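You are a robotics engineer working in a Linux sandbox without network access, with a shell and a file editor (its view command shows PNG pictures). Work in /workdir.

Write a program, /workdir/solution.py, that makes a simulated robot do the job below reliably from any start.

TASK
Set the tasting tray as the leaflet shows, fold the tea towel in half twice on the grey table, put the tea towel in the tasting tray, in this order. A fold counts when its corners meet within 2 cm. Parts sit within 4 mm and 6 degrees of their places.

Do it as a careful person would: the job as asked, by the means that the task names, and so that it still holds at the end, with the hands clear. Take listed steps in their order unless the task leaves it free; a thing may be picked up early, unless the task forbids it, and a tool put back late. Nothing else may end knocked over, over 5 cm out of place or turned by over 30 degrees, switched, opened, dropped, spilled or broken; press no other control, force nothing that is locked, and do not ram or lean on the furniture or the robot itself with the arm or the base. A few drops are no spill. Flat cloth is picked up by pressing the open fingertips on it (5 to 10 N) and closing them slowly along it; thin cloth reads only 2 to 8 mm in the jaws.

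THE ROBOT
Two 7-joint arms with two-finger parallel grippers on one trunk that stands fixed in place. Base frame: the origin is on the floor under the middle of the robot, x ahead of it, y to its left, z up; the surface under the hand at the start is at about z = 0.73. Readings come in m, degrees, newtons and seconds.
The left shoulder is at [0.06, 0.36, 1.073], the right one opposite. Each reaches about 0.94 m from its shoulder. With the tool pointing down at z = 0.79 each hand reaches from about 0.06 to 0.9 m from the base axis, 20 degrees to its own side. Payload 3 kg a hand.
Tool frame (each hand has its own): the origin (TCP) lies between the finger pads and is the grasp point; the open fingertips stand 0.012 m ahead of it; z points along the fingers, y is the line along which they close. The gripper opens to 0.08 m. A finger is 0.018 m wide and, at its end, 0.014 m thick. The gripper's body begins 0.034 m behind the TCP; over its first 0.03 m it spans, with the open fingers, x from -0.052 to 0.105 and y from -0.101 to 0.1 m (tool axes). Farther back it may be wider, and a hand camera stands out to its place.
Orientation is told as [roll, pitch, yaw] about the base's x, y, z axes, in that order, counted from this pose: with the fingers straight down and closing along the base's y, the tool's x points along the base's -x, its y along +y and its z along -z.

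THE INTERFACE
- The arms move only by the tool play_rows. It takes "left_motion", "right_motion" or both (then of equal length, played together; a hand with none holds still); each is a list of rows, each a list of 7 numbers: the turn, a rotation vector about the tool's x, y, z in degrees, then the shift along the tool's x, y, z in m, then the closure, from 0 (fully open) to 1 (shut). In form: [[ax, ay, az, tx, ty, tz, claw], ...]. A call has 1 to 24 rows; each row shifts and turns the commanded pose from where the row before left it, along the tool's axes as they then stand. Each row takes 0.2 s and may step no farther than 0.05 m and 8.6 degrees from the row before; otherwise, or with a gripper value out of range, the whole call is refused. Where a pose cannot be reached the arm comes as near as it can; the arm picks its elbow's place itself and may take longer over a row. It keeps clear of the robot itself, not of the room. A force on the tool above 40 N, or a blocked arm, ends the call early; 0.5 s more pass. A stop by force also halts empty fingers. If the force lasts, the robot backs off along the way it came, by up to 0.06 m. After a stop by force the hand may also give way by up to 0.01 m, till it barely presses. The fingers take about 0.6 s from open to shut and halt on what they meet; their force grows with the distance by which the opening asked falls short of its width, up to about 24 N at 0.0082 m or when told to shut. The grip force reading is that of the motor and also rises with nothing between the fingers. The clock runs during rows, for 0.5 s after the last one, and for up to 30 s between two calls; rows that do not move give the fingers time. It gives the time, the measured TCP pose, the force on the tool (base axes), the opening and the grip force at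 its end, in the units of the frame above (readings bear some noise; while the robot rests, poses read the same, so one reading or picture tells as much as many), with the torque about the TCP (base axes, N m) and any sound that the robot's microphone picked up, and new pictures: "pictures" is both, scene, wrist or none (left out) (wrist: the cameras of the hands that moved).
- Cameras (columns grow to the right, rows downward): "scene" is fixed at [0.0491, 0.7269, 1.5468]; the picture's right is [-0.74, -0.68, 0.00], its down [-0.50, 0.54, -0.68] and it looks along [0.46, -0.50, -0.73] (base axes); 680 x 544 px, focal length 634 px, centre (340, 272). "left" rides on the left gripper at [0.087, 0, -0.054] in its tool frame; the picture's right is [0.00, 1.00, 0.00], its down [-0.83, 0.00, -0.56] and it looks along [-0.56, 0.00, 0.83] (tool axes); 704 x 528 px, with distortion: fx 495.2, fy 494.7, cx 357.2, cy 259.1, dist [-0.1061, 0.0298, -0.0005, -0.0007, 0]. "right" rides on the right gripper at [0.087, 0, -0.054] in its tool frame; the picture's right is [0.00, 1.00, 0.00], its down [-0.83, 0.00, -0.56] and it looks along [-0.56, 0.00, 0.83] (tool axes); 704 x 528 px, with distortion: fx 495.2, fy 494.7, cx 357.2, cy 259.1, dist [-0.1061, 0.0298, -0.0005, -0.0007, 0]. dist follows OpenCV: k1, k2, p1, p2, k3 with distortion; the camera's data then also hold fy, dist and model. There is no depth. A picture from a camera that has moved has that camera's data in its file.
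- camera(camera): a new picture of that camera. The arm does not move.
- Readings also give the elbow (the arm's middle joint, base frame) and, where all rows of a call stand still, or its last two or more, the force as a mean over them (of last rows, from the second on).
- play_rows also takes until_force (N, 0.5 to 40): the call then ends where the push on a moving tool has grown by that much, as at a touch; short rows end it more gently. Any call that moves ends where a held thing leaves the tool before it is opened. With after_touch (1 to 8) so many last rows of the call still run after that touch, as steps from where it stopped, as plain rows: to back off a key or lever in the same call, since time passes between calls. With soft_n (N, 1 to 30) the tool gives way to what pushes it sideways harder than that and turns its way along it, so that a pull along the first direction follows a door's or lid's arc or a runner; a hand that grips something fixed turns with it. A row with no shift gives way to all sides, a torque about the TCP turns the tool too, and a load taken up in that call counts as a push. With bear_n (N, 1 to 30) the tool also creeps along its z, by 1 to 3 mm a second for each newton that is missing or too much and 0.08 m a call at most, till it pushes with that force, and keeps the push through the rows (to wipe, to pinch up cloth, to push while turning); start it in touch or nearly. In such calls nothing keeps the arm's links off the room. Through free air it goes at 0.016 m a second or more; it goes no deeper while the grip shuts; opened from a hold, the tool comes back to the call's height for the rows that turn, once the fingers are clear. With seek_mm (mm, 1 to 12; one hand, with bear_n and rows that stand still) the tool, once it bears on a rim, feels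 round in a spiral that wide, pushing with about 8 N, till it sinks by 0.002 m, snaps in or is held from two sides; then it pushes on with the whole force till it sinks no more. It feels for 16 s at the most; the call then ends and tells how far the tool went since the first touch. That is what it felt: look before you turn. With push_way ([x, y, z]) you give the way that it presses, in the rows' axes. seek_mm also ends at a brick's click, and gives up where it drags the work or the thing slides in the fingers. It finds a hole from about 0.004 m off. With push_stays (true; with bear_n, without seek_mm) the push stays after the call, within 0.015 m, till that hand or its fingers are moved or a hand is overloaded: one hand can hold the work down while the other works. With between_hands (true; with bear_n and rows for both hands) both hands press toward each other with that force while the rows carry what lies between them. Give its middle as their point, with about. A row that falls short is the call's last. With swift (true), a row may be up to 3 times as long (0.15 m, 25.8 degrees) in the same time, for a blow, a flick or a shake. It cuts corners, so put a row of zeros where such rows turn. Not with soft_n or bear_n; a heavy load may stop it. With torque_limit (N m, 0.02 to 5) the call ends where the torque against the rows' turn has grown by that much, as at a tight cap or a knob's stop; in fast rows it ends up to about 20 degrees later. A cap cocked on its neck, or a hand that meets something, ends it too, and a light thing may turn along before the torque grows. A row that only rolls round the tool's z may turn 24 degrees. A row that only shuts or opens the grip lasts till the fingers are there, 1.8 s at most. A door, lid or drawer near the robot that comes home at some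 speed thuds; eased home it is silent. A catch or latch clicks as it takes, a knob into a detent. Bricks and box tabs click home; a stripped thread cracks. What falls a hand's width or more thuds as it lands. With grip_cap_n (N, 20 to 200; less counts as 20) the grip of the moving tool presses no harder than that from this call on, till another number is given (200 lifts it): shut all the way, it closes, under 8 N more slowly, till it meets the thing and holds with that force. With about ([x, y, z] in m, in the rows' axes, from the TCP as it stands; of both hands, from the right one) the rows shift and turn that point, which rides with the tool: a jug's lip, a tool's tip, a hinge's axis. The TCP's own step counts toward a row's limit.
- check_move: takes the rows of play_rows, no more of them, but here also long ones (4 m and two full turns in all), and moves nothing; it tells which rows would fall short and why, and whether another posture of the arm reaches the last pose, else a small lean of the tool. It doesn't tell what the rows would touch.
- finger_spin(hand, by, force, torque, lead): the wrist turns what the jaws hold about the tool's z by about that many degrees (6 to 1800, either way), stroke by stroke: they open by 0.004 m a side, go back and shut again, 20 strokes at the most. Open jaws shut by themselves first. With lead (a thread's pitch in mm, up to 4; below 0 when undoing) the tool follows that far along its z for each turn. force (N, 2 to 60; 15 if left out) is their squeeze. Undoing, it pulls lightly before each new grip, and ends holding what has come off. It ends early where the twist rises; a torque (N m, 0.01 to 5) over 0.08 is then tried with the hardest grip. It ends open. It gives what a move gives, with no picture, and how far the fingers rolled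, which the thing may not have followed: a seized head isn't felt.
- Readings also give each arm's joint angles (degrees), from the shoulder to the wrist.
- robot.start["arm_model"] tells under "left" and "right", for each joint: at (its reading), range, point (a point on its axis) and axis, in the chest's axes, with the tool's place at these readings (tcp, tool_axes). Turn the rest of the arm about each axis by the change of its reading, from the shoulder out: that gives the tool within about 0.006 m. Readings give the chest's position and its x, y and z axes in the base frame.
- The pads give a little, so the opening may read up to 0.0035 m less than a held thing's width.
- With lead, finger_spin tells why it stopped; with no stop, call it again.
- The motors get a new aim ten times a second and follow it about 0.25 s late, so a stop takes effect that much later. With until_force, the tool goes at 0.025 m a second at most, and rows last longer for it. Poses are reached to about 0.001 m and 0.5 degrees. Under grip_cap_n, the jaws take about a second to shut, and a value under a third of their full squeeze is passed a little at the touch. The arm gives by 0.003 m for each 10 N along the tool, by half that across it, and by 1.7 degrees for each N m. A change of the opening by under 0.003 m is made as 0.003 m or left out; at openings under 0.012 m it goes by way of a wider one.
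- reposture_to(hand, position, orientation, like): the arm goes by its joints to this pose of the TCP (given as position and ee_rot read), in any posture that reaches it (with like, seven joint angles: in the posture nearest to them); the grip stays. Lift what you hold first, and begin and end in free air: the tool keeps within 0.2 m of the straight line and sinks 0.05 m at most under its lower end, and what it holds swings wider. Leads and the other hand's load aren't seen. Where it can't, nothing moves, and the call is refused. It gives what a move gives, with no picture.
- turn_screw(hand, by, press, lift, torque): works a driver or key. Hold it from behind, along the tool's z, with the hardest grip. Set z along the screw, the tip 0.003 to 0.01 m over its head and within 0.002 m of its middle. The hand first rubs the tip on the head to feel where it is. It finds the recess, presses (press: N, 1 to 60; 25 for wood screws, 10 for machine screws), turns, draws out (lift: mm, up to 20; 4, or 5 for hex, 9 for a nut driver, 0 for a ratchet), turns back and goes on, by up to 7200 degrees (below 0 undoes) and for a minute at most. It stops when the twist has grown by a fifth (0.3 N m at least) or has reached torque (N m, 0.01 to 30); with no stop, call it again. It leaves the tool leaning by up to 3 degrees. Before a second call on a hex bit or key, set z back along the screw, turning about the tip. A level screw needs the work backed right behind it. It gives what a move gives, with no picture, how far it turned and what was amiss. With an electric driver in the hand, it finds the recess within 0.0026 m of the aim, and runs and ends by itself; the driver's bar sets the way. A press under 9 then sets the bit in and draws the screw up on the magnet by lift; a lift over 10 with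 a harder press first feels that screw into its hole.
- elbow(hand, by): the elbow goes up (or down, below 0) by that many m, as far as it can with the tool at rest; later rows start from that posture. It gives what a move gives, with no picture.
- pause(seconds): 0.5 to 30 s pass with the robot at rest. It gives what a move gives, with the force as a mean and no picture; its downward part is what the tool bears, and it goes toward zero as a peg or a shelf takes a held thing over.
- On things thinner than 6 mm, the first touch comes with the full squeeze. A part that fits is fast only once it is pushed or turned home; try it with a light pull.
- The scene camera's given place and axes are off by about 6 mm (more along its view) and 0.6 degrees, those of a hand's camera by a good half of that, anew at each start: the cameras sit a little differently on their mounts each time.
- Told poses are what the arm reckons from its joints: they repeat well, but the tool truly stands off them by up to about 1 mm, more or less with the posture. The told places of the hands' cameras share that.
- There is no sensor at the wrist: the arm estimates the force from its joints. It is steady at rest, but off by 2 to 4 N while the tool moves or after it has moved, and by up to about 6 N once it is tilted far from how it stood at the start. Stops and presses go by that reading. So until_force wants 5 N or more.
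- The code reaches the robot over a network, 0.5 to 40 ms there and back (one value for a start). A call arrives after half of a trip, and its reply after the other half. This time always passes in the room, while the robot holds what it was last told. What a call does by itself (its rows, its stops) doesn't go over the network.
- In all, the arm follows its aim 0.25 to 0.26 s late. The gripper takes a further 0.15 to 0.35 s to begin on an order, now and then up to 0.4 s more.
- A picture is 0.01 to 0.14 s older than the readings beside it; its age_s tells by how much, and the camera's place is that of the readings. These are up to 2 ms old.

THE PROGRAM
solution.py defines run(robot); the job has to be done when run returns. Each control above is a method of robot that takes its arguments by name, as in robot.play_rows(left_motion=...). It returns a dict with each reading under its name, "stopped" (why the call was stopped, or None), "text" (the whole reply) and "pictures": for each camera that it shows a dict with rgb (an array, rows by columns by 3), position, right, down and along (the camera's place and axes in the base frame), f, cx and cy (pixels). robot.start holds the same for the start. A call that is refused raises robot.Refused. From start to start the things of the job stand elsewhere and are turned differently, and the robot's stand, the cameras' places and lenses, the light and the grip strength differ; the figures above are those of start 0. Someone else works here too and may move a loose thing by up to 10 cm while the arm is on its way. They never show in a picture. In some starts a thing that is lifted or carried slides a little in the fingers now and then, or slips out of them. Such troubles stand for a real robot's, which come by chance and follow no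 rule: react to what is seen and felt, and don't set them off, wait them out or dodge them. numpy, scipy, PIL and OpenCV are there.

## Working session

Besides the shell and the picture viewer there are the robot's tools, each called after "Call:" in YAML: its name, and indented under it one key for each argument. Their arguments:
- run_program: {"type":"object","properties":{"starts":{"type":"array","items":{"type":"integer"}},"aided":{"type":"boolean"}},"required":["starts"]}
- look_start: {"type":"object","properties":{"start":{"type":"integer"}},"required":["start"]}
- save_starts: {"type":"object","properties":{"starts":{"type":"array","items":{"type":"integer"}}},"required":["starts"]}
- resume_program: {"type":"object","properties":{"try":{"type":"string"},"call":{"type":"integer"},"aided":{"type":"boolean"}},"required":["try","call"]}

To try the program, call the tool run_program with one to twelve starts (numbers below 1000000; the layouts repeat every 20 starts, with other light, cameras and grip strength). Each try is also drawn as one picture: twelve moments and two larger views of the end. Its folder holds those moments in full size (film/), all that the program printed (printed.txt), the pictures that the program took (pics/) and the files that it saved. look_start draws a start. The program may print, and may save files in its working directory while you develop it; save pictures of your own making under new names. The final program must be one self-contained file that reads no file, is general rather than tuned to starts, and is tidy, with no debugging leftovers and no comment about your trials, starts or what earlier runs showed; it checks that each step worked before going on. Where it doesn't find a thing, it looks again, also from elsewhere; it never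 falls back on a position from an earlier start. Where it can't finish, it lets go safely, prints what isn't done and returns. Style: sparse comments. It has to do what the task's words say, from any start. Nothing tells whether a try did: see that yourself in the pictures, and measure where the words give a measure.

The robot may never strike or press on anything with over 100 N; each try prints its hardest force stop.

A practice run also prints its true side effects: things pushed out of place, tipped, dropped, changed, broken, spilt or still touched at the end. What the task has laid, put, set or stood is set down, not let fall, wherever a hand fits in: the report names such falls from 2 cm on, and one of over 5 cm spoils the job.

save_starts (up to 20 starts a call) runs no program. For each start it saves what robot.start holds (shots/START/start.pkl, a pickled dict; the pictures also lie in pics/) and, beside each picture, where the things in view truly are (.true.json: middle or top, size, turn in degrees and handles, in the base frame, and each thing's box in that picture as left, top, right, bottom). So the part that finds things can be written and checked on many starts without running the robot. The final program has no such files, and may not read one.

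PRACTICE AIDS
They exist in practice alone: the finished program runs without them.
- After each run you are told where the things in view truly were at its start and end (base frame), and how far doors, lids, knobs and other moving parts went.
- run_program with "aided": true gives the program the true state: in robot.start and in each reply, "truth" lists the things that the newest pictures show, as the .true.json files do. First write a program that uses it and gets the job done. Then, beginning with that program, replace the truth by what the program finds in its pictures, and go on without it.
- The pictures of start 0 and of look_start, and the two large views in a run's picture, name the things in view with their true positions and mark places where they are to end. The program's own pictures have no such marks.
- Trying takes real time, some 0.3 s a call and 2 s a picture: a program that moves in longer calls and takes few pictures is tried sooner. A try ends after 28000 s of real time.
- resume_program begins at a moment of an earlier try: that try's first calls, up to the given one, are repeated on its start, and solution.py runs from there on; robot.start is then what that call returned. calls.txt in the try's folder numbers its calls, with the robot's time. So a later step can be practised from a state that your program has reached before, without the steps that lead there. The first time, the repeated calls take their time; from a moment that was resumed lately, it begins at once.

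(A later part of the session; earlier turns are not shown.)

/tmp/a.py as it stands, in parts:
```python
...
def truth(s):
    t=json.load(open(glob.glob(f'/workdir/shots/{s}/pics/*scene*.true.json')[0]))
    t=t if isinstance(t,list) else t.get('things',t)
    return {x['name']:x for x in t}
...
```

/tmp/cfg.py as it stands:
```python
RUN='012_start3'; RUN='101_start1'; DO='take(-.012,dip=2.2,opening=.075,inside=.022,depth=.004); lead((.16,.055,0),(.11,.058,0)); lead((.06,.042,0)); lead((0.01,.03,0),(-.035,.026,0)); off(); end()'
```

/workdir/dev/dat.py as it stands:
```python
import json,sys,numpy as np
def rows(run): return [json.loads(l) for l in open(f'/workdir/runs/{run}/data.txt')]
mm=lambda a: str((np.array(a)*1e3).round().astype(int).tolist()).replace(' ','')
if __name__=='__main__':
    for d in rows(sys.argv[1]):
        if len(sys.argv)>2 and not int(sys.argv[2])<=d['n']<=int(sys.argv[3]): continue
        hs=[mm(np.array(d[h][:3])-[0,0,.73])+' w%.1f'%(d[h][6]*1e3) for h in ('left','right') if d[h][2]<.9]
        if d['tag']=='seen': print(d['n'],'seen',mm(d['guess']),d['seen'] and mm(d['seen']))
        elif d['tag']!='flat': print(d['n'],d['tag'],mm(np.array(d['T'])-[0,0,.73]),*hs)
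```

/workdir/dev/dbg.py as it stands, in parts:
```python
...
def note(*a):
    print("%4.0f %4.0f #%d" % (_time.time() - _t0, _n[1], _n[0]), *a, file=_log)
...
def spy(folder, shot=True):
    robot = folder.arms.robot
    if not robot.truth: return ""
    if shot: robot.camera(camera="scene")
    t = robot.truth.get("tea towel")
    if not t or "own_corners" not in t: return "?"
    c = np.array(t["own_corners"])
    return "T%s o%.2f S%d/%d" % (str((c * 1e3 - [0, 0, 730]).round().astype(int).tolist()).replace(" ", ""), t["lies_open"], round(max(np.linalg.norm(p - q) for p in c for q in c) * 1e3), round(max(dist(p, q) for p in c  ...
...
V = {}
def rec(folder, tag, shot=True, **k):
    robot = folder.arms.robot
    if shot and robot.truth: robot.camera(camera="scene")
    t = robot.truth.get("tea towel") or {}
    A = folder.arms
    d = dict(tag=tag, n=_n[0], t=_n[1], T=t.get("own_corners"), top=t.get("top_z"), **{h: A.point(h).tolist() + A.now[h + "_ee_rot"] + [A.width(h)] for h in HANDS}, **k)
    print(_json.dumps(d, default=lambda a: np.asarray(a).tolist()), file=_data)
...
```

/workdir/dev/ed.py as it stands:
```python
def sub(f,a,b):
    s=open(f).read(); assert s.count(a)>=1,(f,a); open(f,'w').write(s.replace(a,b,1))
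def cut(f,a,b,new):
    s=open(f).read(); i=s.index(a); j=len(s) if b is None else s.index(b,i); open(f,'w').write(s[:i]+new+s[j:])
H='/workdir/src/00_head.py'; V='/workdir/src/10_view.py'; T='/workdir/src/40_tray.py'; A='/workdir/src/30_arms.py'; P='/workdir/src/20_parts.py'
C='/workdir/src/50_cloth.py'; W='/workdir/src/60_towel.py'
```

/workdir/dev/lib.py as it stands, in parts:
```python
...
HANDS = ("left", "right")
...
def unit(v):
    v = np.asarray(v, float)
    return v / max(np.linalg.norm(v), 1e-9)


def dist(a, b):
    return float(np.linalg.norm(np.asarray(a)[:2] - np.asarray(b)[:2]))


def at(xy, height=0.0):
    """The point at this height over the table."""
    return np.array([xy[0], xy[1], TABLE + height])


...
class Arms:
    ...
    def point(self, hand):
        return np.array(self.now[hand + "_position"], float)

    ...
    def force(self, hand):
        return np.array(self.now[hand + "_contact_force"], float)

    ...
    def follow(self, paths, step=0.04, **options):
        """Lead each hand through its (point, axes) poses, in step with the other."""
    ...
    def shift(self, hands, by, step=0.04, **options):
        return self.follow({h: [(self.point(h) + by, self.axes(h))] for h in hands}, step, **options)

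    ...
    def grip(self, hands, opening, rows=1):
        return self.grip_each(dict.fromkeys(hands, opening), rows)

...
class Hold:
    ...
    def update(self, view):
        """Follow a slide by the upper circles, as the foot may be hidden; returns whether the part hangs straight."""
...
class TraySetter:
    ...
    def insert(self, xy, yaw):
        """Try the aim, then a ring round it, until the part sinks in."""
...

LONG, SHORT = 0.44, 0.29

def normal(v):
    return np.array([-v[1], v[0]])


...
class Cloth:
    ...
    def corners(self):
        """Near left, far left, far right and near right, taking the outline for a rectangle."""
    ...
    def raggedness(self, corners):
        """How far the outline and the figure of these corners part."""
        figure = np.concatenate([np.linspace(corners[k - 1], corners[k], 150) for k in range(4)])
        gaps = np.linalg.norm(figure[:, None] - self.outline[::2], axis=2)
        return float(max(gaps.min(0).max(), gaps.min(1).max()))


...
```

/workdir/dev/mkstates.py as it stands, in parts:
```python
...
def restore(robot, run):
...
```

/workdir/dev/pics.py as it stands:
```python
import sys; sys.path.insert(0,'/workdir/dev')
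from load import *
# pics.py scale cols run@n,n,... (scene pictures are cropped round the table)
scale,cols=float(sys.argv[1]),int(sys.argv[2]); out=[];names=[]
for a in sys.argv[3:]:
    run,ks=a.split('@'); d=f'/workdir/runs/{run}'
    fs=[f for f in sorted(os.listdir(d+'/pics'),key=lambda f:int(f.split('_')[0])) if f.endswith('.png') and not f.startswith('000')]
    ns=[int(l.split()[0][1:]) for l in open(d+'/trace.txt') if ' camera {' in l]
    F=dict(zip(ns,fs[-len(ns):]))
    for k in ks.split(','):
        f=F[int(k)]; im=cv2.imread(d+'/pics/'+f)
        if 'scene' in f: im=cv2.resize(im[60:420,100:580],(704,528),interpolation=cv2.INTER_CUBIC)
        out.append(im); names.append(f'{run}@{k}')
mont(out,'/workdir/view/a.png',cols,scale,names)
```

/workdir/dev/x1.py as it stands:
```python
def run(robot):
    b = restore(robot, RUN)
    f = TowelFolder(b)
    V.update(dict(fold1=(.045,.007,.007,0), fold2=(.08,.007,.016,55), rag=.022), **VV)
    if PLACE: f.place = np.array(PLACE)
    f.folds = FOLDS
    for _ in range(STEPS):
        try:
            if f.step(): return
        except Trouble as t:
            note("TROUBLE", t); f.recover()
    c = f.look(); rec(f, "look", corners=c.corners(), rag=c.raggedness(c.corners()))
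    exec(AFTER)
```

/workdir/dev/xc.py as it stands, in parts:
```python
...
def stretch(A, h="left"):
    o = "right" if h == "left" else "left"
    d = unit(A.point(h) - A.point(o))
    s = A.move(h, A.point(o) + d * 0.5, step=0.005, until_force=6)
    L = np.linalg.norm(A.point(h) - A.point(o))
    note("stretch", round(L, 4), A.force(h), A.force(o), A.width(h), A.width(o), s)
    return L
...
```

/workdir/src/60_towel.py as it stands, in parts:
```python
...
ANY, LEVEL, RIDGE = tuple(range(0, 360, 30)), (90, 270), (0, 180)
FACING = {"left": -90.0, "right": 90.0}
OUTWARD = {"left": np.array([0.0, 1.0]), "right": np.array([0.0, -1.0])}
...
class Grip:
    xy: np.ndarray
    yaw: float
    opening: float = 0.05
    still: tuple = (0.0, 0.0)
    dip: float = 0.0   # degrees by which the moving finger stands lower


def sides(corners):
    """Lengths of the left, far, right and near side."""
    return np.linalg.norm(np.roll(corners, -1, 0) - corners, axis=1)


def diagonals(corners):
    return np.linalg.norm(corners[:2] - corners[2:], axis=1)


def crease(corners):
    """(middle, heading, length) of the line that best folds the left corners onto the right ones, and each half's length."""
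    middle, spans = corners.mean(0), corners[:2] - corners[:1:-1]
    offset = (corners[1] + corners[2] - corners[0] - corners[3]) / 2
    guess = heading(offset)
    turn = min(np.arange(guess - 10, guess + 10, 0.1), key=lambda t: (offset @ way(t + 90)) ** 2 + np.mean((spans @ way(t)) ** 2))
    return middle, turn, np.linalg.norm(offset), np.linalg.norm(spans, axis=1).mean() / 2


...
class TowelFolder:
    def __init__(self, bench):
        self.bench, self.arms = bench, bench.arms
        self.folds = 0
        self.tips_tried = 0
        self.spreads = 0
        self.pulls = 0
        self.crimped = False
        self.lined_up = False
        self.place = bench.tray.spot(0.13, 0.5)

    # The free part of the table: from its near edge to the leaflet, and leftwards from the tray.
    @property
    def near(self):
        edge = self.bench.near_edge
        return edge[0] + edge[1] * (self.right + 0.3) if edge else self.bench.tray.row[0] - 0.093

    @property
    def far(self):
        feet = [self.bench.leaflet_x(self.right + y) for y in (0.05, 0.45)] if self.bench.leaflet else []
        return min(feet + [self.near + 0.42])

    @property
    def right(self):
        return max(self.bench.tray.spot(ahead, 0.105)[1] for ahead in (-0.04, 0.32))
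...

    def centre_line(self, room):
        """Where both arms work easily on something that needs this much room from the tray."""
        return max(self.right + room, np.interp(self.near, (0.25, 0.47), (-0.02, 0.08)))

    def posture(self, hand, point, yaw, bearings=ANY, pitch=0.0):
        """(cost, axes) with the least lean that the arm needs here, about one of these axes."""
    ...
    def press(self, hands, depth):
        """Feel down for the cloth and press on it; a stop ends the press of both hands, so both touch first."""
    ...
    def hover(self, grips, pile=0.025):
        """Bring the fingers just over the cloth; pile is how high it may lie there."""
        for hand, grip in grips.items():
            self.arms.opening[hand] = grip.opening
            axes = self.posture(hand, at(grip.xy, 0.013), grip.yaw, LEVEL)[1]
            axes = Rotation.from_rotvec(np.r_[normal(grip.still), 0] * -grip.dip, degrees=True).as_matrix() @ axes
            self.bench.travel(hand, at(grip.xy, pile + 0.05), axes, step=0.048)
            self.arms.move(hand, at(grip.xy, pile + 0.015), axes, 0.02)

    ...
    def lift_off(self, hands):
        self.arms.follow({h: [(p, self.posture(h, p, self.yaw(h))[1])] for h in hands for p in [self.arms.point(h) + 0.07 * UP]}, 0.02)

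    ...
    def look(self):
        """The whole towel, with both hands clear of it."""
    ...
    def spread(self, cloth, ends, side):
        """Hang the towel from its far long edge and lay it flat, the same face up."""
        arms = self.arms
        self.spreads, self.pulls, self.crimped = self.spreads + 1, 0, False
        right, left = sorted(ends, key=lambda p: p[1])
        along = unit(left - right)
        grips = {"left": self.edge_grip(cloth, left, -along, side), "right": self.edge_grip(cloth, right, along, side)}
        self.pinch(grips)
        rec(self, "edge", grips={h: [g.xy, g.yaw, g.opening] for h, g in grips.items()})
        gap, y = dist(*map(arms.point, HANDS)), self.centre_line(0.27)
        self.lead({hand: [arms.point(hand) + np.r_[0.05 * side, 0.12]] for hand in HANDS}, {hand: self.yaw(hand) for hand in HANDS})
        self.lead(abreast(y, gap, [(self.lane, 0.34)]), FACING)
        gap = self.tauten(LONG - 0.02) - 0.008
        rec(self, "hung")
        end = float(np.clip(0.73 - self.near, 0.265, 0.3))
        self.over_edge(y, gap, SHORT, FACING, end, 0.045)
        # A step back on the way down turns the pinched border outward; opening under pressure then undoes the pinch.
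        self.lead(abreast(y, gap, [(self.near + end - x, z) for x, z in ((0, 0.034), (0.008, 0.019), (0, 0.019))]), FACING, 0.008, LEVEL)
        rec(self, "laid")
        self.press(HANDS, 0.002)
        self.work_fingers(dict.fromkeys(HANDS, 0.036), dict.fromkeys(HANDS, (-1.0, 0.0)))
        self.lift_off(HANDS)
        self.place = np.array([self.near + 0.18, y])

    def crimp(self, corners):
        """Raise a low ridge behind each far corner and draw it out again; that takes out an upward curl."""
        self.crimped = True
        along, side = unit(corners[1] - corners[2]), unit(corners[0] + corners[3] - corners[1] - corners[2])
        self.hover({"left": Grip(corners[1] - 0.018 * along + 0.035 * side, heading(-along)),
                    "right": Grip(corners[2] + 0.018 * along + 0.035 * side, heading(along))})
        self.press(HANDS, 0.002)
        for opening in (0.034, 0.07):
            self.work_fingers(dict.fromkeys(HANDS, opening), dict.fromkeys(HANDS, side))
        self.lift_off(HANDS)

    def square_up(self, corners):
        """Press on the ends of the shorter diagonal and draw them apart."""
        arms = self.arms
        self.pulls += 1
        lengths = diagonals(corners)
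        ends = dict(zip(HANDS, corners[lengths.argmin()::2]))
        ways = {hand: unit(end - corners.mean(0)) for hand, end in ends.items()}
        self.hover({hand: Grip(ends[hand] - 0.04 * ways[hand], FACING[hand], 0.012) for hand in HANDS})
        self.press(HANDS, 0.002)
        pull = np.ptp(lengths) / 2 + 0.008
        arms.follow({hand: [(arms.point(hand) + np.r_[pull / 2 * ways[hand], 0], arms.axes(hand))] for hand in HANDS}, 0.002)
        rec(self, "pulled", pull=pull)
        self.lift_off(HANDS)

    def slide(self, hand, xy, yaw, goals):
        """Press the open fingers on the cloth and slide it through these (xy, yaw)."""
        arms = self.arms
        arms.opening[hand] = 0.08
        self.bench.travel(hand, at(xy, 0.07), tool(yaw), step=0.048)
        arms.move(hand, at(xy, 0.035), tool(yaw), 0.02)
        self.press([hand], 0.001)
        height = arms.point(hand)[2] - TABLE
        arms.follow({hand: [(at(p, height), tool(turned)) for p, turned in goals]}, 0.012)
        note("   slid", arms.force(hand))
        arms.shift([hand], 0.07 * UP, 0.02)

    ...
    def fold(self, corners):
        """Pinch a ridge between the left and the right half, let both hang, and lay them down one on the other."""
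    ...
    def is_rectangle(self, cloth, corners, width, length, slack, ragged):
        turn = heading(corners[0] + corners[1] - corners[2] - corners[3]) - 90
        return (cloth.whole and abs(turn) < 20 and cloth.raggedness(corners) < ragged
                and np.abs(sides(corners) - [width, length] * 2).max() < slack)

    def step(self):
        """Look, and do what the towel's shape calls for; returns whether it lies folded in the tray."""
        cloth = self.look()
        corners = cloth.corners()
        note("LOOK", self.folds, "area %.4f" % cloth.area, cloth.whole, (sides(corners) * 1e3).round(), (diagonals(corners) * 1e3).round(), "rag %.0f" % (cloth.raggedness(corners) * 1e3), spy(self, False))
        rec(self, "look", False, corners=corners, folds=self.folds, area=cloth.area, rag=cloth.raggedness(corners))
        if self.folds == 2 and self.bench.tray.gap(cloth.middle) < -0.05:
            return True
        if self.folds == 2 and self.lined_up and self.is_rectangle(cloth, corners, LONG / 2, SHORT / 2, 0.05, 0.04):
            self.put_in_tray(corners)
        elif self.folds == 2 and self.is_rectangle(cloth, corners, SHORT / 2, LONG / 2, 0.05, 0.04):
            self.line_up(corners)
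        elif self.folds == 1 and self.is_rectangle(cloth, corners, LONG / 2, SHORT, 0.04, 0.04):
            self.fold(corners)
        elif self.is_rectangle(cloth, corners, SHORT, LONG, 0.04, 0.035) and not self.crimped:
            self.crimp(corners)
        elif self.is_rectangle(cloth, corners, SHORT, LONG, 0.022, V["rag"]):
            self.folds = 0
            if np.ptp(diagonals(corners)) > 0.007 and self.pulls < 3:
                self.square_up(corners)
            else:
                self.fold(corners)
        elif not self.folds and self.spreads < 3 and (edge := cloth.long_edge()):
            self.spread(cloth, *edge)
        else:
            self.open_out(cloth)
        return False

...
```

```bash
cd /workdir && cat src/40_tray.py
```

```text
# ---------------------------------------------------------------- setting the tray

SEARCH = [np.zeros(2)] + [r * way(a) for r, first in ((0.0016, 0), (0.003, 30)) for a in range(first, 360, 60)]


def part_points(part):
    return outline([(h, part.radius) for h in (0, part.height / 2, part.height)], count=12)[0]


def grasp_pose(part, foot, yaw, lean):
    """The tool's pose with its pads on the upper end of the part."""
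    axes = tool(yaw, lean)
    height = part.tips + 0.012 * np.cos(np.radians(lean)) + 0.008 * abs(np.sin(np.radians(lean)))
    middle = min(height - 0.003, (part.tips + part.height) / 2)
    return foot + UP * middle + axes[:, 2] * (height - middle) / axes[2, 2], axes


class Hold:
    """Where a part sits in the fingers. Its edges, as seen right after gripping, tell if it slides or swings."""

    def __init__(self, part, hand, view, foot):
        self.part, self.hand = part, hand
        self.points, self.tangents = outline(part.face + part.sides, heading(view.place - foot), 55, 60)
        self.down = -view.hand[2, :3]
        self.seat = np.linalg.inv(view.hand) @ frame(foot, np.eye(3))
        self.seat[1, 3] = 0
        nudges = [frame([x, y, 0], np.eye(3)) @ self.seat for x, y in block((-0.003, 0.003), (-0.003, 0.003), (0, 0), 0.0004)[:, :2]]
        sharpness = self.profiles(view, nudges)[..., 4:9].max(-1).mean(-1)
        self.seat[1, 3] = nudges[sharpness.argmax()][1, 3]
        self.first, self.slide = self.seat, 0.0
        self.edges = self.profiles(view, [self.seat])[0]
        self.edges -= self.edges.mean(-1, keepdims=True)

    def profiles(self, view, seats):
        """For each seat and each circle of the part, the mean edge strength across it."""
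        poses = view.hand @ np.array(seats)
        uv, ahead = (view.project(p @ poses[:, :3, :3].transpose(0, 2, 1) + poses[:, None, :3, 3])
                     for p in (self.points, self.points + 0.0005 * self.tangents))
        normal = (ahead - uv)[..., ::-1] * [1, -1] / (np.linalg.norm(ahead - uv, axis=-1, keepdims=True) + 1e-9)
        across = sample(view.log, uv[:, :, None] + normal[:, :, None] * np.linspace(-8.5, 8.5, 14)[:, None])
        slope = np.linalg.norm(np.diff(across, axis=2), axis=-1)
        return (slope / (slope + 0.06)).reshape(len(seats), len(self.part.face + self.part.sides), -1, 13).mean(2)

    def moved(self, slide, swing):
        return frame(slide * self.down, Rotation.from_euler("y", swing, degrees=True).as_matrix()) @ self.first

    def best(self, view, slides, swings, circles):
        trials = [(slide, swing) for slide in slides for swing in swings]
        now, then = self.profiles(view, [self.moved(*t) for t in trials])[:, :circles], self.edges[:circles]
        now -= now.mean(-1, keepdims=True)
        power = (then ** 2).sum()
        match = (now * then).sum((1, 2)) / np.sqrt(power * np.maximum((now ** 2).sum((1, 2)), 0.5 * power))
        return float(match.max()), trials[match.argmax()]

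    def update(self, view):
        """Follow a slide by the upper circles, as the foot may be hidden; returns whether the part hangs straight."""
        upper = sum(height > 0.005 for height, _ in self.part.face + self.part.sides)
        still = self.best(view, self.slide + np.array([-0.0003, 0, 0.0003]), [0], upper)[0]
        slid, (slide, _) = self.best(view, np.arange(-0.01, 0.02, 0.0003), [0], upper)
        note("   hold", round(still, 2), round(slid, 2), round(slide * 1e3, 1))
        if max(still, slid) < 0.6:
            swung, motion = self.best(view, np.arange(-0.003, 0.012, 0.0006), np.arange(-30, 30.1, 1.2), None)
            note("   swung", round(swung, 2), round(motion[0] * 1e3, 1), round(motion[1], 1))
            if swung > 0.8:
                self.seat = self.moved(*motion)
                return abs(motion[1]) < 3
        if slid > still + 0.15:
            self.slide = slide
        self.seat = self.moved(self.slide, 0)
        return max(still, slid) > 0.4

    def load(self, slack=0.0):
        points = carried(self.seat, part_points(self.part))
        return np.r_[points, points + slack * self.down]

    def pose_for(self, foot, yaw):
        """The tool's pose that stands the part upright on this point."""
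        upright = self.seat[:3, :3].T
        axes = spin(yaw - heading(upright[:, 1]) + 90) @ upright
        return foot - axes @ self.seat[:3, 3], axes

    def mask(self, view):
        corners = view.project(carried(view.hand, self.load() * 1.05), True)
        cv2.fillConvexPoly(view.free, cv2.convexHull(corners.astype(np.int32)), 0)


class TraySetter:
    def __init__(self, bench):
        self.bench, self.arms = bench, bench.arms
        self.hold = None

    def goal(self, part):
        return at(self.bench.tray.pocket(part.pocket), part.seat)

    def survey(self, wanted):
        """Look over the table until the wanted part is found."""
        bench = self.bench
        spots = [(0.12, 0.27), (0.08, 0.33), (0.14, 0.05), (0.1, 0.48), (0.0, 0.2), (0.22, 0.25), (0.1, -0.15)]
        views = []
        bench.loose.pop(wanted, None)
        for k, spot in enumerate(spots):
            views.append(bench.look_at("right", at(bench.tray.spot(*spot)), 0.5, 12 * (k % 2), 30 - 18 * (k % 2)))
            bench.note_borders(views[-1])
            self.note_parts(views)
            missing = [p for p in LEAFLET_ORDER if bench.foot_of(p) is None]
            if bench.leaflet and wanted not in missing and (not missing or k >= 3):
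                return
        if wanted not in bench.loose:
            raise Trouble(f"the {wanted.name} was not found")

    def note_parts(self, views):
        bench = self.bench
        grid = Grid(bench.tray.row - [0.2, 0.3], bench.tray.row + [0.42, 0.7], 0.001)
        taken = [bench.foot_of(p) for p in bench.seated]
        found = {}
        for part in LEAFLET_ORDER:
            if part in bench.seated:
                continue
            for score, xy in spot_part(views[-1], part, grid, count=4):
                if score > (0.55 if part.colour in (is_grey, is_green) else 0.3) and all(dist(xy, t) > 0.028 for t in taken):
                    if part.colour is is_grey and CUP not in bench.seated:
                        score = self.agreement(views, part, xy)
                    found[part] = max(found.get(part, (0.35, None)), (score, xy), key=lambda f: f[0])
        bench.loose.update({part: at(xy) for part, (_, xy) in found.items() if xy is not None})
        note("  parts", {p.name: (round(s, 2), None if xy is None else xy.round(3).tolist()) for p, (s, xy) in found.items()})

    @staticmethod
    def agreement(views, part, xy):
        """Cup and basket have the same rim. It coincides between views only at its true height, and the cup's is white."""
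        feet = [(view, fit_part(view, part, at(xy))) for view in views if view.sees(at(xy, part.height))]
        feet = [(view, foot) for view, foot in feet if foot is not None and dist(foot, xy) < 0.02]
        if len(feet) < 2 or (min(whiteness(view, part, foot) for view, foot in feet) > 0.27) != (part is CUP):
            return 0.0
        return float(ramp(np.median([dist(foot, xy) for _, foot in feet[:-1]]), 0.006, 0.001))

    def inspect(self, part, foot):
        """Where the part stands near this place, seen aslant and from above, and whether it stands level."""
        views = [self.bench.look_at("right", foot + UP * part.height, 0.19, 0, pitch) for pitch in (0, 34)]
        foot = locate(views, part, foot)
        note("  inspect", part.name, None if foot is None else (((foot - self.goal(part)) * 1e3).round(1), [round(fit_level(v, part.face, foot)[1], 2) for v in views]), self.arms.robot.truth[TRUE[part.name]]["tilt"])
        return foot, foot is not None and fit_level(views[0], part.face, foot, give=0.003)[1] > 0.72

    def stance(self, hand, part, foot, lean, width, without):
        """The best turn of the hand at this place: (cost, yaw)."""
        body, options = hand_points(width), []
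        for yaw in range(-100, 101, 10):
            point, axes = grasp_pose(part, foot, yaw, lean)
            gap = self.bench.room(body @ axes.T + point, without)
            effort = max(strain(hand, point, axes), strain(hand, point + 0.07 * UP, axes))
            options.append((ramp(gap, 0.016, 0.004) + 10 * ramp(gap, 0.004, -0.02) + effort ** 2
                            + 10 * ramp(effort, 0.85, 1.2) + abs(yaw) / 300, yaw))
        return min(options)

    def plan(self, hand, part, goal):
        """(cost, lean, yaw to take it, yaw to put it down); the lean stays, so the part stays upright."""
        foot, options = self.bench.loose[part], []
        stack = [part, part.under, part.under and part.under.under]
        for lean in (0, 10, -10, 18, -18, 26):
            take = self.stance(hand, part, foot, lean, min(part.grip + 0.022, 0.08), stack if foot[2] > TABLE + 0.02 else [part])
            put = self.stance(hand, part, goal, lean, part.grip + 0.012, stack)
            options.append((take[0] + put[0] + abs(lean) / 40, lean, take[1], put[1]))
        return min(options)

    def take(self, hand, part, lean, yaw):
        bench, arms = self.bench, self.arms
        arms.opening[hand] = min(part.grip + 0.022, 0.08)
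        place = bench.loose[part]
        point, axes = grasp_pose(part, place, yaw, lean)
        bench.travel(hand, point + 0.075 * UP, axes, margin=0.02)
        view = arms.look(hand)
        foot = fit_part(view, part, place)
        if foot is None or dist(foot, place) > 0.012:
            raise Trouble(f"the {part.name} is not where it was")
        if part is CUP and whiteness(view, part, foot) < 0.2:
            raise Trouble("this is not the cup")
        point = grasp_pose(part, foot, yaw, lean)[0]
        stopped = arms.move(hand, np.r_[point[:2], foot[2] + part.height + 0.022], axes, 0.025)
        score, xy = spot_part(arms.look(hand), part, Grid.around(foot, 0.04, 0.0007), foot[2] - TABLE, 1)[0]
        if stopped or score < 0.15 or dist(xy, foot) > 0.005:
            raise Trouble(f"the {part.name} has moved")
        if arms.move(hand, point, axes, 0.005, until_force=12) or arms.settle(hand, point, axes):
            raise Trouble(f"the fingers met something at the {part.name}")
        arms.grip([hand], 0.0)
        hold = Hold(part, hand, arms.look(hand), foot)
        note("  grip", arms.width(hand), (hold.seat[:3, 3] * 1e3).round(1))
        if abs(arms.width(hand) - part.grip) > 0.004:
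            raise Trouble(f"the {part.name} is not well in the fingers")
        del bench.loose[part]
        self.hold = hold

    def holding(self):
        return self.hold and abs(self.arms.width(self.hold.hand) - self.hold.part.grip) < 0.005

    def check(self, straight=True):
        if not self.holding():
            raise Trouble(f"the {self.hold.part.name} slipped out")
        view = self.arms.look(self.hold.hand)
        if not self.hold.update(view) and straight:
            raise Trouble(f"the {self.hold.part.name} has turned in the fingers")
        self.hold.mask(view)
        return view

    def carry(self, foot, yaw):
        hold = self.hold
        self.bench.travel(hold.hand, *hold.pose_for(foot, yaw), hold.load(0.008), margin=0.006, step=0.03)

    def sight(self, view, part):
        """The middle of the opening that the part goes into."""
        tray = self.bench.tray
        if part.under:
            foot = fit_part(view, part.under, self.goal(part.under))
        else:
            radius = POCKETS[part.pocket][1]
            grid = Grid.around(tray.pocket(part.pocket), radius + 0.016, 0.0007)
            rgb, valid = view.chart(grid, DECK)
            (score, index), = peaks(ring_score(edge_field(np.log(rgb + 8), valid, 0.8), [radius], grid.cell), 1, 1)
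            foot, share = fit_level(view, [(DECK, radius)], at(grid.xy(index)))
            foot = foot if score > 0.25 and share > 0.5 else None
        if foot is None:
            raise Trouble(f"the place for the {part.name} was not seen")
        note("  sight", ((foot[:2] - tray.pocket(part.pocket)) * 1e3).round(1))
        tray.row = tray.row + foot[:2] - tray.pocket(part.pocket)
        return foot[:2]

    def insert(self, xy, yaw):
        """Try the aim, then a ring round it, until the part sinks in."""
        arms, hold = self.arms, self.hold
        part, hand = hold.part, hold.hand
        self.bench.travel(hand, *hold.pose_for(at(xy, part.entry + 0.014), yaw), hold.load(), margin=0.002, step=0.025)
        for offset in SEARCH:
            self.check()
            above, axes = hold.pose_for(at(xy + offset, part.entry + 0.003), yaw)
            if arms.settle(hand, above, axes, 0.01):
                break
            free = arms.force(hand)[2]
            arms.move(hand, above - 0.007 * UP, axes, 0.0025)
            note("  probe", (offset * 1e3).round(1), round((above[2] - arms.point(hand)[2] - 0.003) * 1e3, 1), arms.force(hand))
            if above[2] - arms.point(hand)[2] > 0.0053 and arms.force(hand)[2] - free < 7:
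                home = np.r_[arms.point(hand)[:2], above[2] - 0.003 - part.entry + part.seat]
                if arms.point(hand)[2] > home[2] + 0.008:
                    arms.move(hand, home + 0.004 * UP, axes, 0.005, until_force=12)
                arms.move(hand, home, axes, 0.002, until_force=9)
                note("  home", round((arms.point(hand)[2] - home[2]) * 1e3, 1), arms.force(hand))
                slide = hold.slide
                self.check(straight=False)
                if arms.point(hand)[2] - (hold.slide - slide) < home[2] + min(0.009, part.entry - part.seat - 0.002):
                    return
            arms.move(hand, np.r_[arms.point(hand)[:2], above[2] + 0.002], axes, 0.008)
        raise Trouble(f"the {part.name} does not go in")

    def release(self):
        hand, self.hold = self.hold.hand, None
        self.arms.grip([hand], min(self.arms.width(hand) + 0.012, 0.08))
        self.arms.shift([hand], 0.05 * UP, 0.02)

    def free_spot(self, hand):
        """Bare table beside the tray, in easy reach."""
        bench = self.bench
        spots = [at(bench.tray.spot(ahead, left)) for ahead in np.arange(0, 0.25, 0.03) for left in np.arange(0.17, 0.34, 0.03)]
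        return max(spots, key=lambda p: min(bench.room(p[None]), 0.07)
                   - 0.05 * max(strain(h, p + 0.06 * UP, tool()) for h in {hand, "right"}))

    def put_down(self, spot, yaw):
        hold = self.hold
        self.arms.shift([hold.hand], 0.015 * UP, 0.015)
        self.carry(spot + 0.016 * UP, yaw)
        self.check(straight=False)
        self.arms.move(hold.hand, *hold.pose_for(spot + 0.006 * UP, yaw), step=0.003, until_force=9)
        self.arms.move(hold.hand, *hold.pose_for(spot - 0.002 * UP, yaw), step=0.003, until_force=9)
        self.bench.loose[hold.part] = spot
        self.release()

    def set_part(self, part):
        bench = self.bench
        cost, lean, take_yaw, put_yaw = self.plan("right", part, self.goal(part))
        note(" plan", part.name, round(cost, 2), lean, take_yaw, put_yaw)
        if cost > 3:
            spot = self.free_spot("left")
            other = self.plan("left", part, spot)
            if other[0] < cost - 1:
                bench.park("right")
                self.take("left", part, *other[1:3])
                self.put_down(spot, other[3])
                bench.park("left")
                return
        self.take("right", part, lean, take_yaw)
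        aside = way(put_yaw) * (2 * part.radius - 0.005)
        self.arms.shift(["right"], 0.016 * UP, 0.008)
        self.carry(at(self.goal(part)[:2] + aside, max(part.entry + 0.018, WALL + 0.016)), put_yaw)
        self.insert(self.sight(self.check(), part), put_yaw)
        self.release()
        bench.loose[part] = self.goal(part)

    def recover(self):
        """Set down what is held, get the hands clear and find the tray again."""
        bench, arms = self.bench, self.arms
        if self.holding():
            hand = self.hold.hand
            try:
                self.put_down(self.free_spot(hand), heading(arms.axes(hand)[:, 1]) - 90)
            except Trouble:
                if self.holding():
                    raise
        if self.hold:
            point, goal = arms.point(self.hold.hand), self.goal(self.hold.part)
            bench.loose[self.hold.part], self.hold = goal if dist(point, goal) < 0.03 else at(point), None
        for hand in HANDS:
            if arms.point(hand)[2] < TABLE + 0.16:
                arms.grip([hand], min(arms.width(hand) + 0.012, 0.08))
                arms.shift([hand], 0.08 * UP, 0.02)
        bench.park("left")
        bench.find_tray()

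    def find(self, part):
        """Bring the part's place up to date; returns whether it sits where it belongs."""
        bench = self.bench
        for surveyed in (False, True):
            if part in bench.loose and bench.tray.gap(bench.loose[part]) < 0:
                foot, level = self.inspect(part, bench.loose[part])
                if foot is not None:
                    bench.loose[part] = foot
                    return level and dist(foot, self.goal(part)) < 0.006 and abs(foot[2] - self.goal(part)[2]) < 0.004
            if not surveyed:
                self.survey(part)
        return False

    def recheck(self):
        """Whatever no longer shows in its place counts as loose again."""
        bench = self.bench
        view = bench.find_tray()
        for part in (CUP_LID, TIMER, CADDY_LID):
            foot = fit_part(view, part, self.goal(part))
            if foot is None or dist(foot, self.goal(part)) > 0.005:
                bench.seated.remove(part)
                bench.loose[part] = self.goal(part)

    def run(self):
        bench = self.bench
        for rechecks in range(3):
            for part in LEAFLET_ORDER:
                for _ in range(8):
                    try:
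                        if part in bench.seated:
                            break
                        if self.find(part):
                            del bench.loose[part]
                            bench.seated.append(part)
                        else:
                            self.set_part(part)
                    except Trouble as trouble:
                        note("TROUBLE", trouble, self.arms.robot.truth.get(TRUE[part.name]))
                        self.recover()
                if part not in bench.seated:
                    raise Trouble(f"the {part.name} could not be set")
            if rechecks < 2:
                self.recheck()
            if not bench.loose:
                return
```

```bash
cd /workdir && python3 - <<'E'
import sys; sys.path.insert(0,'dev')
from ed import *
sub(W,'''    def square_up(self, corners):''','''    def stretch(self, corners, hand):
        """Hold the near end of a short edge down and draw its far corner away; that undoes a pleat."""
        arms, other = self.arms, HANDS[hand == "left"]
        near, far = corners[:2] if hand == "left" else corners[:1:-1]
        across = unit(corners[0] - corners[3]) * np.sign(OUTWARD[hand][1])
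        ahead = unit(normal(corners[3] - corners[0]))
        anchor = near + max(0.04, self.near + 0.02 - near[0]) * ahead - 0.025 * across
        self.hover({other: Grip(anchor, FACING[other] / 2, 0.01, pitch=-15), hand: Grip(far - 0.02 * ahead - 0.016 * across, FACING[hand], 0.01)})
        self.press(HANDS, 0.002)
        pull = SHORT + 0.01 - (far - near) @ ahead
        arms.shift([hand], np.r_[pull * ahead, 0], 0.003, bear_n=V.get("bear", 12))
        rec(self, "stretched", pull=pull)
        note("  stretched", [arms.force(h) for h in HANDS])
        self.lift_off(HANDS)

    def square_up(self, corners):''')
sub(W,'''    dip: float = 0.0   # degrees by which the moving finger stands lower
''','''    dip: float = 0.0   # degrees by which the moving finger stands lower
    pitch: float = 0.0
''')
sub(W,'''axes = self.posture(hand, at(grip.xy, 0.013), grip.yaw, LEVEL)[1]
            axes = Rot''','''axes = self.posture(hand, at(grip.xy, 0.013), grip.yaw, LEVEL, grip.pitch)[1]
            axes = Rot''')
E
cat > dev/xv.py <<'E'
def run(robot):
    b = restore(robot, RUN)
    f = TowelFolder(b)
    V.update(dict(fold1=(.045,.007,.007,55), fold2=(.08,.007,.016,50), rag=.022))
    t = b.arms.robot.truth.get("tea towel")
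    f.place = np.array([f.near + .16, f.centre_line(.27)])
    def see():
        c = f.look(); k = c.corners()
        note("LOOK", "area %.4f" % c.area, (sides(k) * 1e3).round(), (diagonals(k) * 1e3).round(), "rag %.0f" % (c.raggedness(k) * 1e3), spy(f, False))
        rec(f, "look", False, corners=k)
        return k
    try:
        exec(DO, globals(), locals())
    except Trouble as t:
        note("TROUBLE", t)
E
python3 dev/mkstates.py; ./rx dev/xv.py "RUN='101_start9'; DO='f.stretch(see(),\"right\"); f.crimp(see()); see()'"; sed -n 1,30p dev/mkstates.py
```

```text
import pickle,glob,sys,re
out={}
for f in sorted(glob.glob('/workdir/runs/*_start*/state.pkl')):
    row,yaw,near,leaf,mount,n=pickle.load(open(f,'rb'))
    if near is None or leaf is None: continue
    run=f.split('/')[3]
    out[run]=(row.tolist(),float(yaw),tuple(map(float,near)),tuple(map(float,leaf)),{h:m.tolist() for h,m in mount.items()})

open('/workdir/dev/states.py','w').write('STATES = '+repr(out)+'''
def restore(robot, run):
    robot = Traced(robot)
    if not all(h in (robot.start.get("pictures") or {}) for h in HANDS):
        robot.start = dict(robot.start, pictures={h: robot.camera(camera=h)["pictures"][h] for h in HANDS})
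    bench = Bench(robot)
    _pickle.dump(bench.arms.lens, open("lens.pkl", "wb"))
    row, yaw, bench.near_edge, bench.leaflet, mount = STATES[run]
    bench.tray, bench.seated = Tray(np.array(row), yaw), list(LEAFLET_ORDER)
    for h in HANDS:
        bench.arms.mount[h][:] = mount[h]

    return bench
def towel(bench, shot=True):
    if shot: bench.arms.robot.camera(camera="scene")
    t = bench.arms.robot.truth["tea towel"]
    c = np.array(t["own_corners"])
    note("  TOWEL", c.round(3).tolist(), t["lies_open"], {k: v for k, v in t.items() if k not in ("name", "own_corners", "lies_open", "corners", "box", "centre")})
    return c
''')
```

Call:
resume_program:
  try: "101_start9"
  call: 263
  aided: true

```text
start 9: the program ran to its end; ended at 423 s after 34 calls; force stops 0; side effects: none; picture: runs/112_start9/film.png
truly, at the start (base frame, m): tasting cup middle [0.57, -0.104, 0.763], turned 75.0 degrees; infuser basket middle [0.368, -0.138, 0.757], turned -12.0 degrees; cup lid middle [0.446, 0.068, 0.743], turned 147.0 degrees; sand timer middle [0.343, -0.036, 0.772], turned -84.0 degrees; leaf caddy middle [0.499, -0.022, 0.753], turned -93.0 degrees; caddy lid middle [0.552, 0.068, 0.742], turned -178.0 degrees; tea towel middle [0.487, 0.257, 0.752], its own corners [[0.349, 0.224, 0.731], [0.447, 0.19, 0.731], [0.59, 0.345, 0.731], [0.565, 0.367, 0.731]], 20% lying open; grey table top [0.58, 0.015, 0.73], turned -90.0 degrees; tasting tray top [0.543, -0.315, 0.736], turned -90.0 degrees; tasting tray middle [0.495, -0.315, 0.744], turned -90.0 degrees; tasting tray leaflet middle [0.774, 0.026, 0.863], turned -91.0 degrees
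truly, at the end (base frame, m): tasting cup middle [0.358, -0.249, 0.769], turned 75.0 degrees; infuser basket middle [0.358, -0.249, 0.787], turned 38.0 degrees; cup lid middle [0.359, -0.248, 0.821], turned 158.0 degrees; sand timer middle [0.358, -0.323, 0.778], turned -131.0 degrees; leaf caddy middle [0.357, -0.387, 0.759], turned -142.0 degrees; caddy lid middle [0.357, -0.386, 0.787], turned 152.0 degrees; tea towel middle [0.496, 0.051, 0.732], its own corners [[0.65, -0.147, 0.731], [0.39, -0.174, 0.744], [0.321, 0.25, 0.731], [0.613, 0.281, 0.731]], 96% lying open; grey table top [0.58, 0.015, 0.73], turned -90.0 degrees; tasting tray top [0.543, -0.315, 0.736], turned -90.0 degrees; tasting tray middle [0.495, -0.315, 0.744], turned -90.0 degrees; tasting tray leaflet middle [0.792, 0.032, 0.863], turned -87.0 degrees
```

```bash
cd /workdir; cat runs/112_start9/log.txt; python3 dev/dat.py 112_start9; cut -c1-230 runs/112_start9/trace.txt | sed -n 4,16p; python3 dev/pics.py 0.7 3 112_start9@$(python3 - <<'E'
import json
print(",".join(str(json.loads(l)['n']) for l in open('/workdir/runs/112_start9/data.txt')))
E
)
```

```text
 360  368 #6 LOOK area 0.1214 [293. 419. 244. 442.] [505. 508.] rag 22 T[[586,-155,1],[356,-154,12],[314,280,1],[608,280,2]] o0.92 S513/513
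 372  382 #13    press [(15.5, 4), (15.7, 6)]
 380  386 #15   stretched [array([3. , 0.1, 3.7]), array([-5.7,  1.2, 13.4])]
 390  396 #19 LOOK area 0.1247 [291. 434. 272. 431.] [523. 510.] rag 8 T[[629,-148,1],[374,-166,14],[316,256,1],[608,280,1]] o0.95 S511/511
 402  411 #26    press [(14.0, 4), (14.8, 6)]
 415  423 #34 LOOK area 0.1259 [292. 436. 276. 436.] [528. 512.] rag 7 T[[650,-147,1],[390,-174,14],[321,250,1],[613,281,1]] o0.96 S516/516
6 look [[586,-155,1],[356,-154,12],[314,280,1],[608,280,2]]
15 stretched [[626,-142,1],[364,-148,16],[316,256,1],[608,280,1]] [397,-130,16] w9.5 [634,-116,15] w10.1
19 look [[629,-148,1],[374,-166,14],[316,256,1],[608,280,1]]
34 look [[650,-147,1],[390,-174,14],[321,250,1],[613,281,1]]
#4 366.1 camera {'camera': 'left'} 
#5 368.1 play_rows L[1 [ 16.3  12.1 -35.1] c0.00] p[0.4967 0.072  1.1971] r[-0.1 25.1 -0.1] f[-0.7  0.  -0.9] w0.0801 g0 {} 
#6 368.1 camera {'camera': 'left'} 
#7 372.2 play_rows L[12 [ -21.9 -200.6  403.8] c0.88] p[ 0.3947 -0.1283  0.8059] r[  0.  -14.9 -44.9] f[ 1.9 -0.2 -0.5] w0.0098 g0 {} 
#8 373.1 play_rows L[2 [ 7.5 -0.7 35.2] c0.88] p[ 0.3958 -0.13    0.7693] r[  0.  -14.9 -44.9] f[ 1.4 -0.1 -0.2] w0.0098 g0 {} 
#9 376.1 play_rows R[12 [-284.2  107.4  295.9] c0.88] p[ 0.5787 -0.1212  0.8044] r[ 0.   0.3 90.4] f[-1.7 -0.6  0.6] w0.0101 g0 {} 
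#10 377.0 play_rows R[2 [ 0.3 -0.9 34.4] c0.88] p[ 0.5797 -0.1221  0.7694] r[ 0.  -0.3 89.8] f[0.6 0.8 0. ] w0.0101 g0 {} 
#11 379.1 play_rows L[9 [ 9.1  0.  34.2] c0.88] p[ 0.3959 -0.1305  0.7457] r[ -0.1 -14.9 -44.9] f[1.1 0.2 0.6] w0.0098 g0 {'until_force': 8} stopped in row 8 (left hand): the force on the tool changed by as much as was asked; the 
#12 381.3 play_rows R[9 [ 0.2  0.  35.8] c0.88] p[ 0.5804 -0.1214  0.7459] r[ 0.  -0.3 89.8] f[0.6 1.7 3.2] w0.0101 g0 {'until_force': 8} stopped in row 8 (right hand): the force on the tool changed by as much as was asked; the co
#13 382.0 play_rows L[1 [0.5 0.  1.9] c0.88] p[ 0.396  -0.1305  0.7455] r[ -0.1 -14.9 -44.9] f[1.  1.  4.1] w0.0098 g0 R[1 [0. 0. 2.] c0.88] p[ 0.5801 -0.1219  0.7457] r[ 0.  -0.3 89.8] f[0.9 1.3 5.8] w0.0101 g0 {} 
#14 386.3 play_rows R[19 [ -5.7 -55.7   0. ] c0.88] p[ 0.6341 -0.1159  0.7447] r[-0.5 -0.4 89.7] f[-5.7  1.2 13.4] w0.0101 g0 {'bear_n': 12} 
#15 386.3 camera {'camera': 'scene'} 
#16 388.5 play_rows L[4 [-11.4   0.  -68.9] c0.88] p[ 0.3961 -0.1303  0.7842] r[  0.   -6.1 -44.8] f[ 0.6  0.9 -0.9] w0.0098 g0 R[4 [  3.1  -6.3 -69.5] c0.88] p[ 0.6349 -0.117   0.7921] r[-9.6  5.5 89.1] f[ 1.2  0.3 -0.3] w0.0101 
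```

View /workdir/view/a.png

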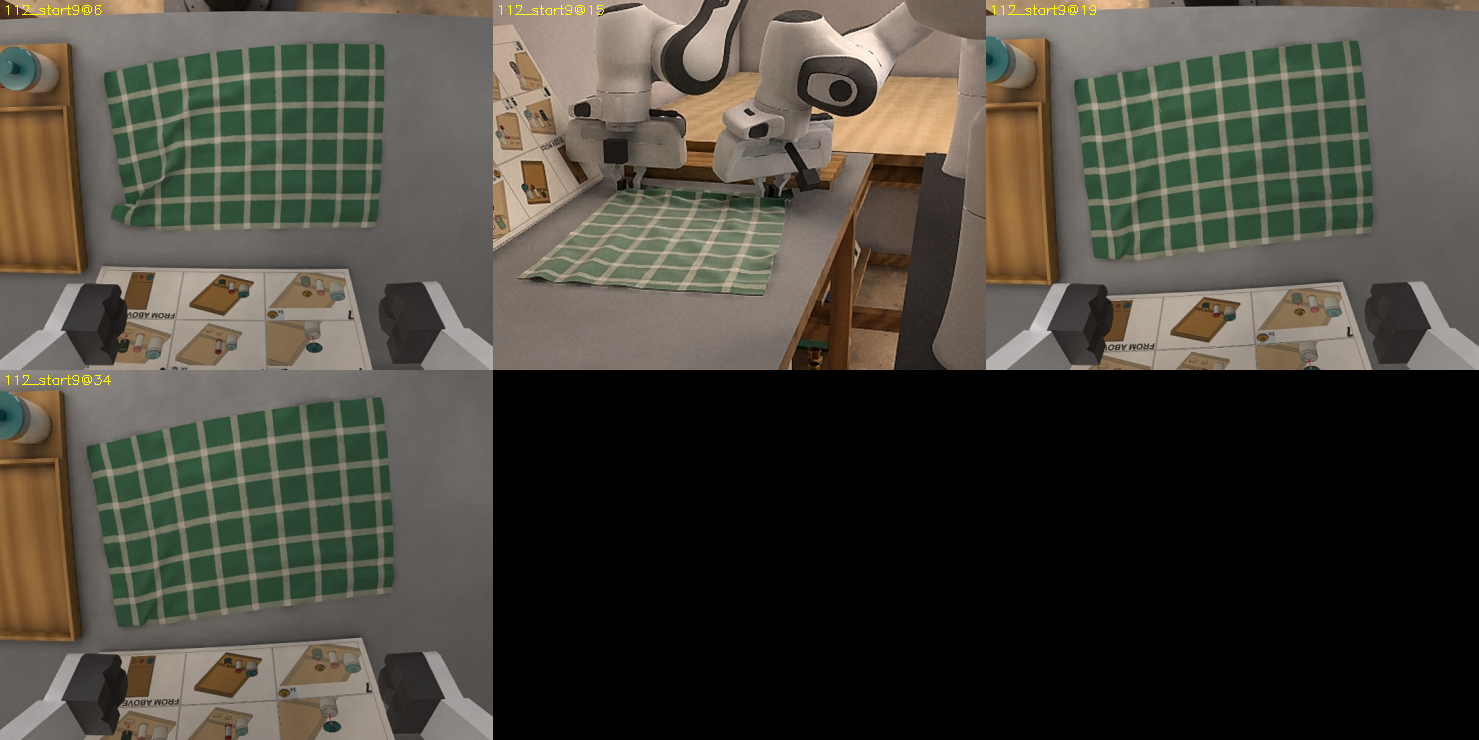

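```bash
cd /workdir
python3 - <<'E'
import sys; sys.path.insert(0,'dev')
from ed import *
cut(W,'    def crimp(self','    def slide(self','''    def draw_apart(self, corners, moves):
        """Press on two corners and move each by so much; that takes out pleats, waves and shear."""
        arms = self.arms
        self.pulls += 1
        ends = dict(zip(HANDS, sorted(moves, key=(1, 0, 3, 2).index)))
        spots = {hand: corners[k] + 0.036 * bisector(corners, k) for hand, k in ends.items()}
        grips = {hand: Grip(spots[hand], FACING[hand], 0.01) for hand in sorted(HANDS, key=lambda h: spots[h][0])}
        if dist(*spots.values()) < SHORT:
            nearer = next(iter(grips))
            grips[nearer] = Grip(spots[nearer], FACING[nearer] / 2, 0.01, pitch=-15)
        self.hover(grips)
        self.press(HANDS, 0.003)
        arms.follow({h: [(arms.point(h) + np.r_[moves[k], 0], arms.axes(h))] for h, k in ends.items()}, 0.0025, bear_n=12)
        rec(self, "pulled", moves=list(moves.values()))
        note("  pulled", {k: (m * 1e3).round() for k, m in moves.items()}, [arms.force(h) for h in HANDS])
        self.lift_off(HANDS)

    def stretch(self, corners, k):
        """Draw the side that follows this corner to its full length."""
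        start, end, beyond, before = np.roll(corners, -k, 0)
        along, pull = unit(beyond - before), (SHORT, LONG)[k % 2] - dist(start, end) + 0.01
        back = np.clip((pull + (start + end - before - beyond) @ along) / 2, 0, pull)
        self.draw_apart(corners, {k: -back * along, (k + 1) % 4: (pull - back) * along})

    def square_up(self, corners):
        """Draw out the shorter diagonal, and bring the towel to its place with it."""
        lengths, middle = diagonals(corners), corners.mean(0)
        k = lengths.argmin()
        pull = unit(corners[k] - middle) * (np.ptp(lengths) / 4 + 0.004)
        shift = np.clip(self.flat_place - middle, -0.03, 0.03)
        self.draw_apart(corners, {k: shift + pull, k + 2: shift - pull})

    def brush(self, corners):
        """Sweep outward just over each corner, to lay down a tip that stands up."""
        self.brushed = True
        for ends in ((1, 2), (0, 3)):
            ways = {hand: (corners[k], bisector(corners, k)) for hand, k in zip(HANDS, ends)}
            self.hover({hand: Grip(tip + 0.045 * inward, FACING[hand], 0.01) for hand, (tip, inward) in ways.items()})
            self.arms.follow({hand: [(at(tip + inside * inward, 0.0165), self.arms.axes(hand)) for inside in (0.04, 0.012)]
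                              for hand, (tip, inward) in ways.items()}, 0.008)
            self.lift_off(HANDS)

''')
sub(W,'''def crease(corners):''','''def bisector(corners, k):
    return unit(unit(corners[k - 1] - corners[k]) + unit(corners[k - 3] - corners[k]))


def crease(corners):''')
sub(W,'''    def centre_line(self''','''    @property
    def flat_place(self):
        return np.array([self.near + np.clip(0.63 - self.near, 0.16, 0.17), self.centre_line(0.27)])

    def centre_line(self''')
sub(W,'''        end = float(np.clip(0.73 - self.near, 0.265, 0.3))
''','''        end = self.flat_place[0] - self.near + 0.105
''')
sub(W,"self.spreads, self.pulls, self.crimped = self.spreads + 1, 0, False","self.spreads, self.pulls, self.brushed = self.spreads + 1, 0, False")
sub(W,"        self.crimped = False\n","        self.brushed = False\n")
cut(W,"        elif self.is_rectangle(cloth, corners, SHORT, LONG, 0.04, 0.035) and not self.crimped","        elif not self.folds and self.spreads < 3",'''        elif self.is_rectangle(cloth, corners, SHORT, LONG, 0.07, 0.035) and lack.max() > 0.007 and self.pulls < 5:
            self.stretch(corners, lack.argmax())
        elif self.is_rectangle(cloth, corners, SHORT, LONG, 0.022, V["rag"]):
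            self.folds = 0
            if not self.brushed:
                self.brush(corners)
            elif (np.ptp(diagonals(corners)) > 0.007 or dist(corners.mean(0), self.flat_place) > 0.025) and self.pulls < 8:
                self.square_up(corners)
            else:
                self.fold(corners)
''')
sub(W,'''        note("LOOK", self.folds''','''        lack = [SHORT, LONG] * 2 - sides(corners)
        note("LOOK", self.folds''')
sub(C,"LONG, SHORT = 0.44, 0.29","LONG, SHORT = 0.442, 0.293")
E
sed -i 's/fold1=(.045,.007,.007,0), fold2=(.08,.007,.016,55)/fold1=(.045,.007,.007,55), fold2=(.08,.007,.016,50)/' dev/x1.py
sed -i 's/    if PLACE: f.place = np.array(PLACE)/    f.place = np.array(PLACE) if PLACE else f.flat_place/' dev/x1.py
./rs 101_start9 7
```

```text
(no output)
```

Call:
resume_program:
  try: "101_start9"
  call: 263
  aided: true

```text
start 9: the program ran to its end; ended at 586 s after 116 calls; force stops 0; side effects: none; picture: runs/113_start9/film.png
truly, at the start (base frame, m): tasting cup middle [0.57, -0.104, 0.763], turned 75.0 degrees; infuser basket middle [0.368, -0.138, 0.757], turned -12.0 degrees; cup lid middle [0.446, 0.068, 0.743], turned 147.0 degrees; sand timer middle [0.343, -0.036, 0.772], turned -84.0 degrees; leaf caddy middle [0.499, -0.022, 0.753], turned -93.0 degrees; caddy lid middle [0.552, 0.068, 0.742], turned -178.0 degrees; tea towel middle [0.487, 0.257, 0.752], its own corners [[0.349, 0.224, 0.731], [0.447, 0.19, 0.731], [0.59, 0.345, 0.731], [0.565, 0.367, 0.731]], 20% lying open; grey table top [0.58, 0.015, 0.73], turned -90.0 degrees; tasting tray top [0.543, -0.315, 0.736], turned -90.0 degrees; tasting tray middle [0.495, -0.315, 0.744], turned -90.0 degrees; tasting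 tray leaflet middle [0.774, 0.026, 0.863], turned -91.0 degrees
truly, at the end (base frame, m): tasting cup middle [0.358, -0.249, 0.769], turned 75.0 degrees; infuser basket middle [0.358, -0.249, 0.787], turned 38.0 degrees; cup lid middle [0.359, -0.248, 0.821], turned 158.0 degrees; sand timer middle [0.358, -0.323, 0.778], turned -131.0 degrees; leaf caddy middle [0.357, -0.387, 0.759], turned -142.0 degrees; caddy lid middle [0.357, -0.386, 0.787], turned 152.0 degrees; tea towel middle [0.53, -0.098, 0.735], its own corners [[0.428, -0.016, 0.738], [0.421, -0.037, 0.735], [0.423, -0.035, 0.731], [0.422, -0.036, 0.737]], 27% lying open; grey table top [0.58, 0.015, 0.73], turned -90.0 degrees; tasting tray top [0.543, -0.315, 0.736], turned -90.0 degrees; tasting tray leaflet middle [0.774, 0.026, 0.863], turned -91.0 degrees; tasting tray middle [0.495, -0.315, 0.744], turned -90.0 degrees
```

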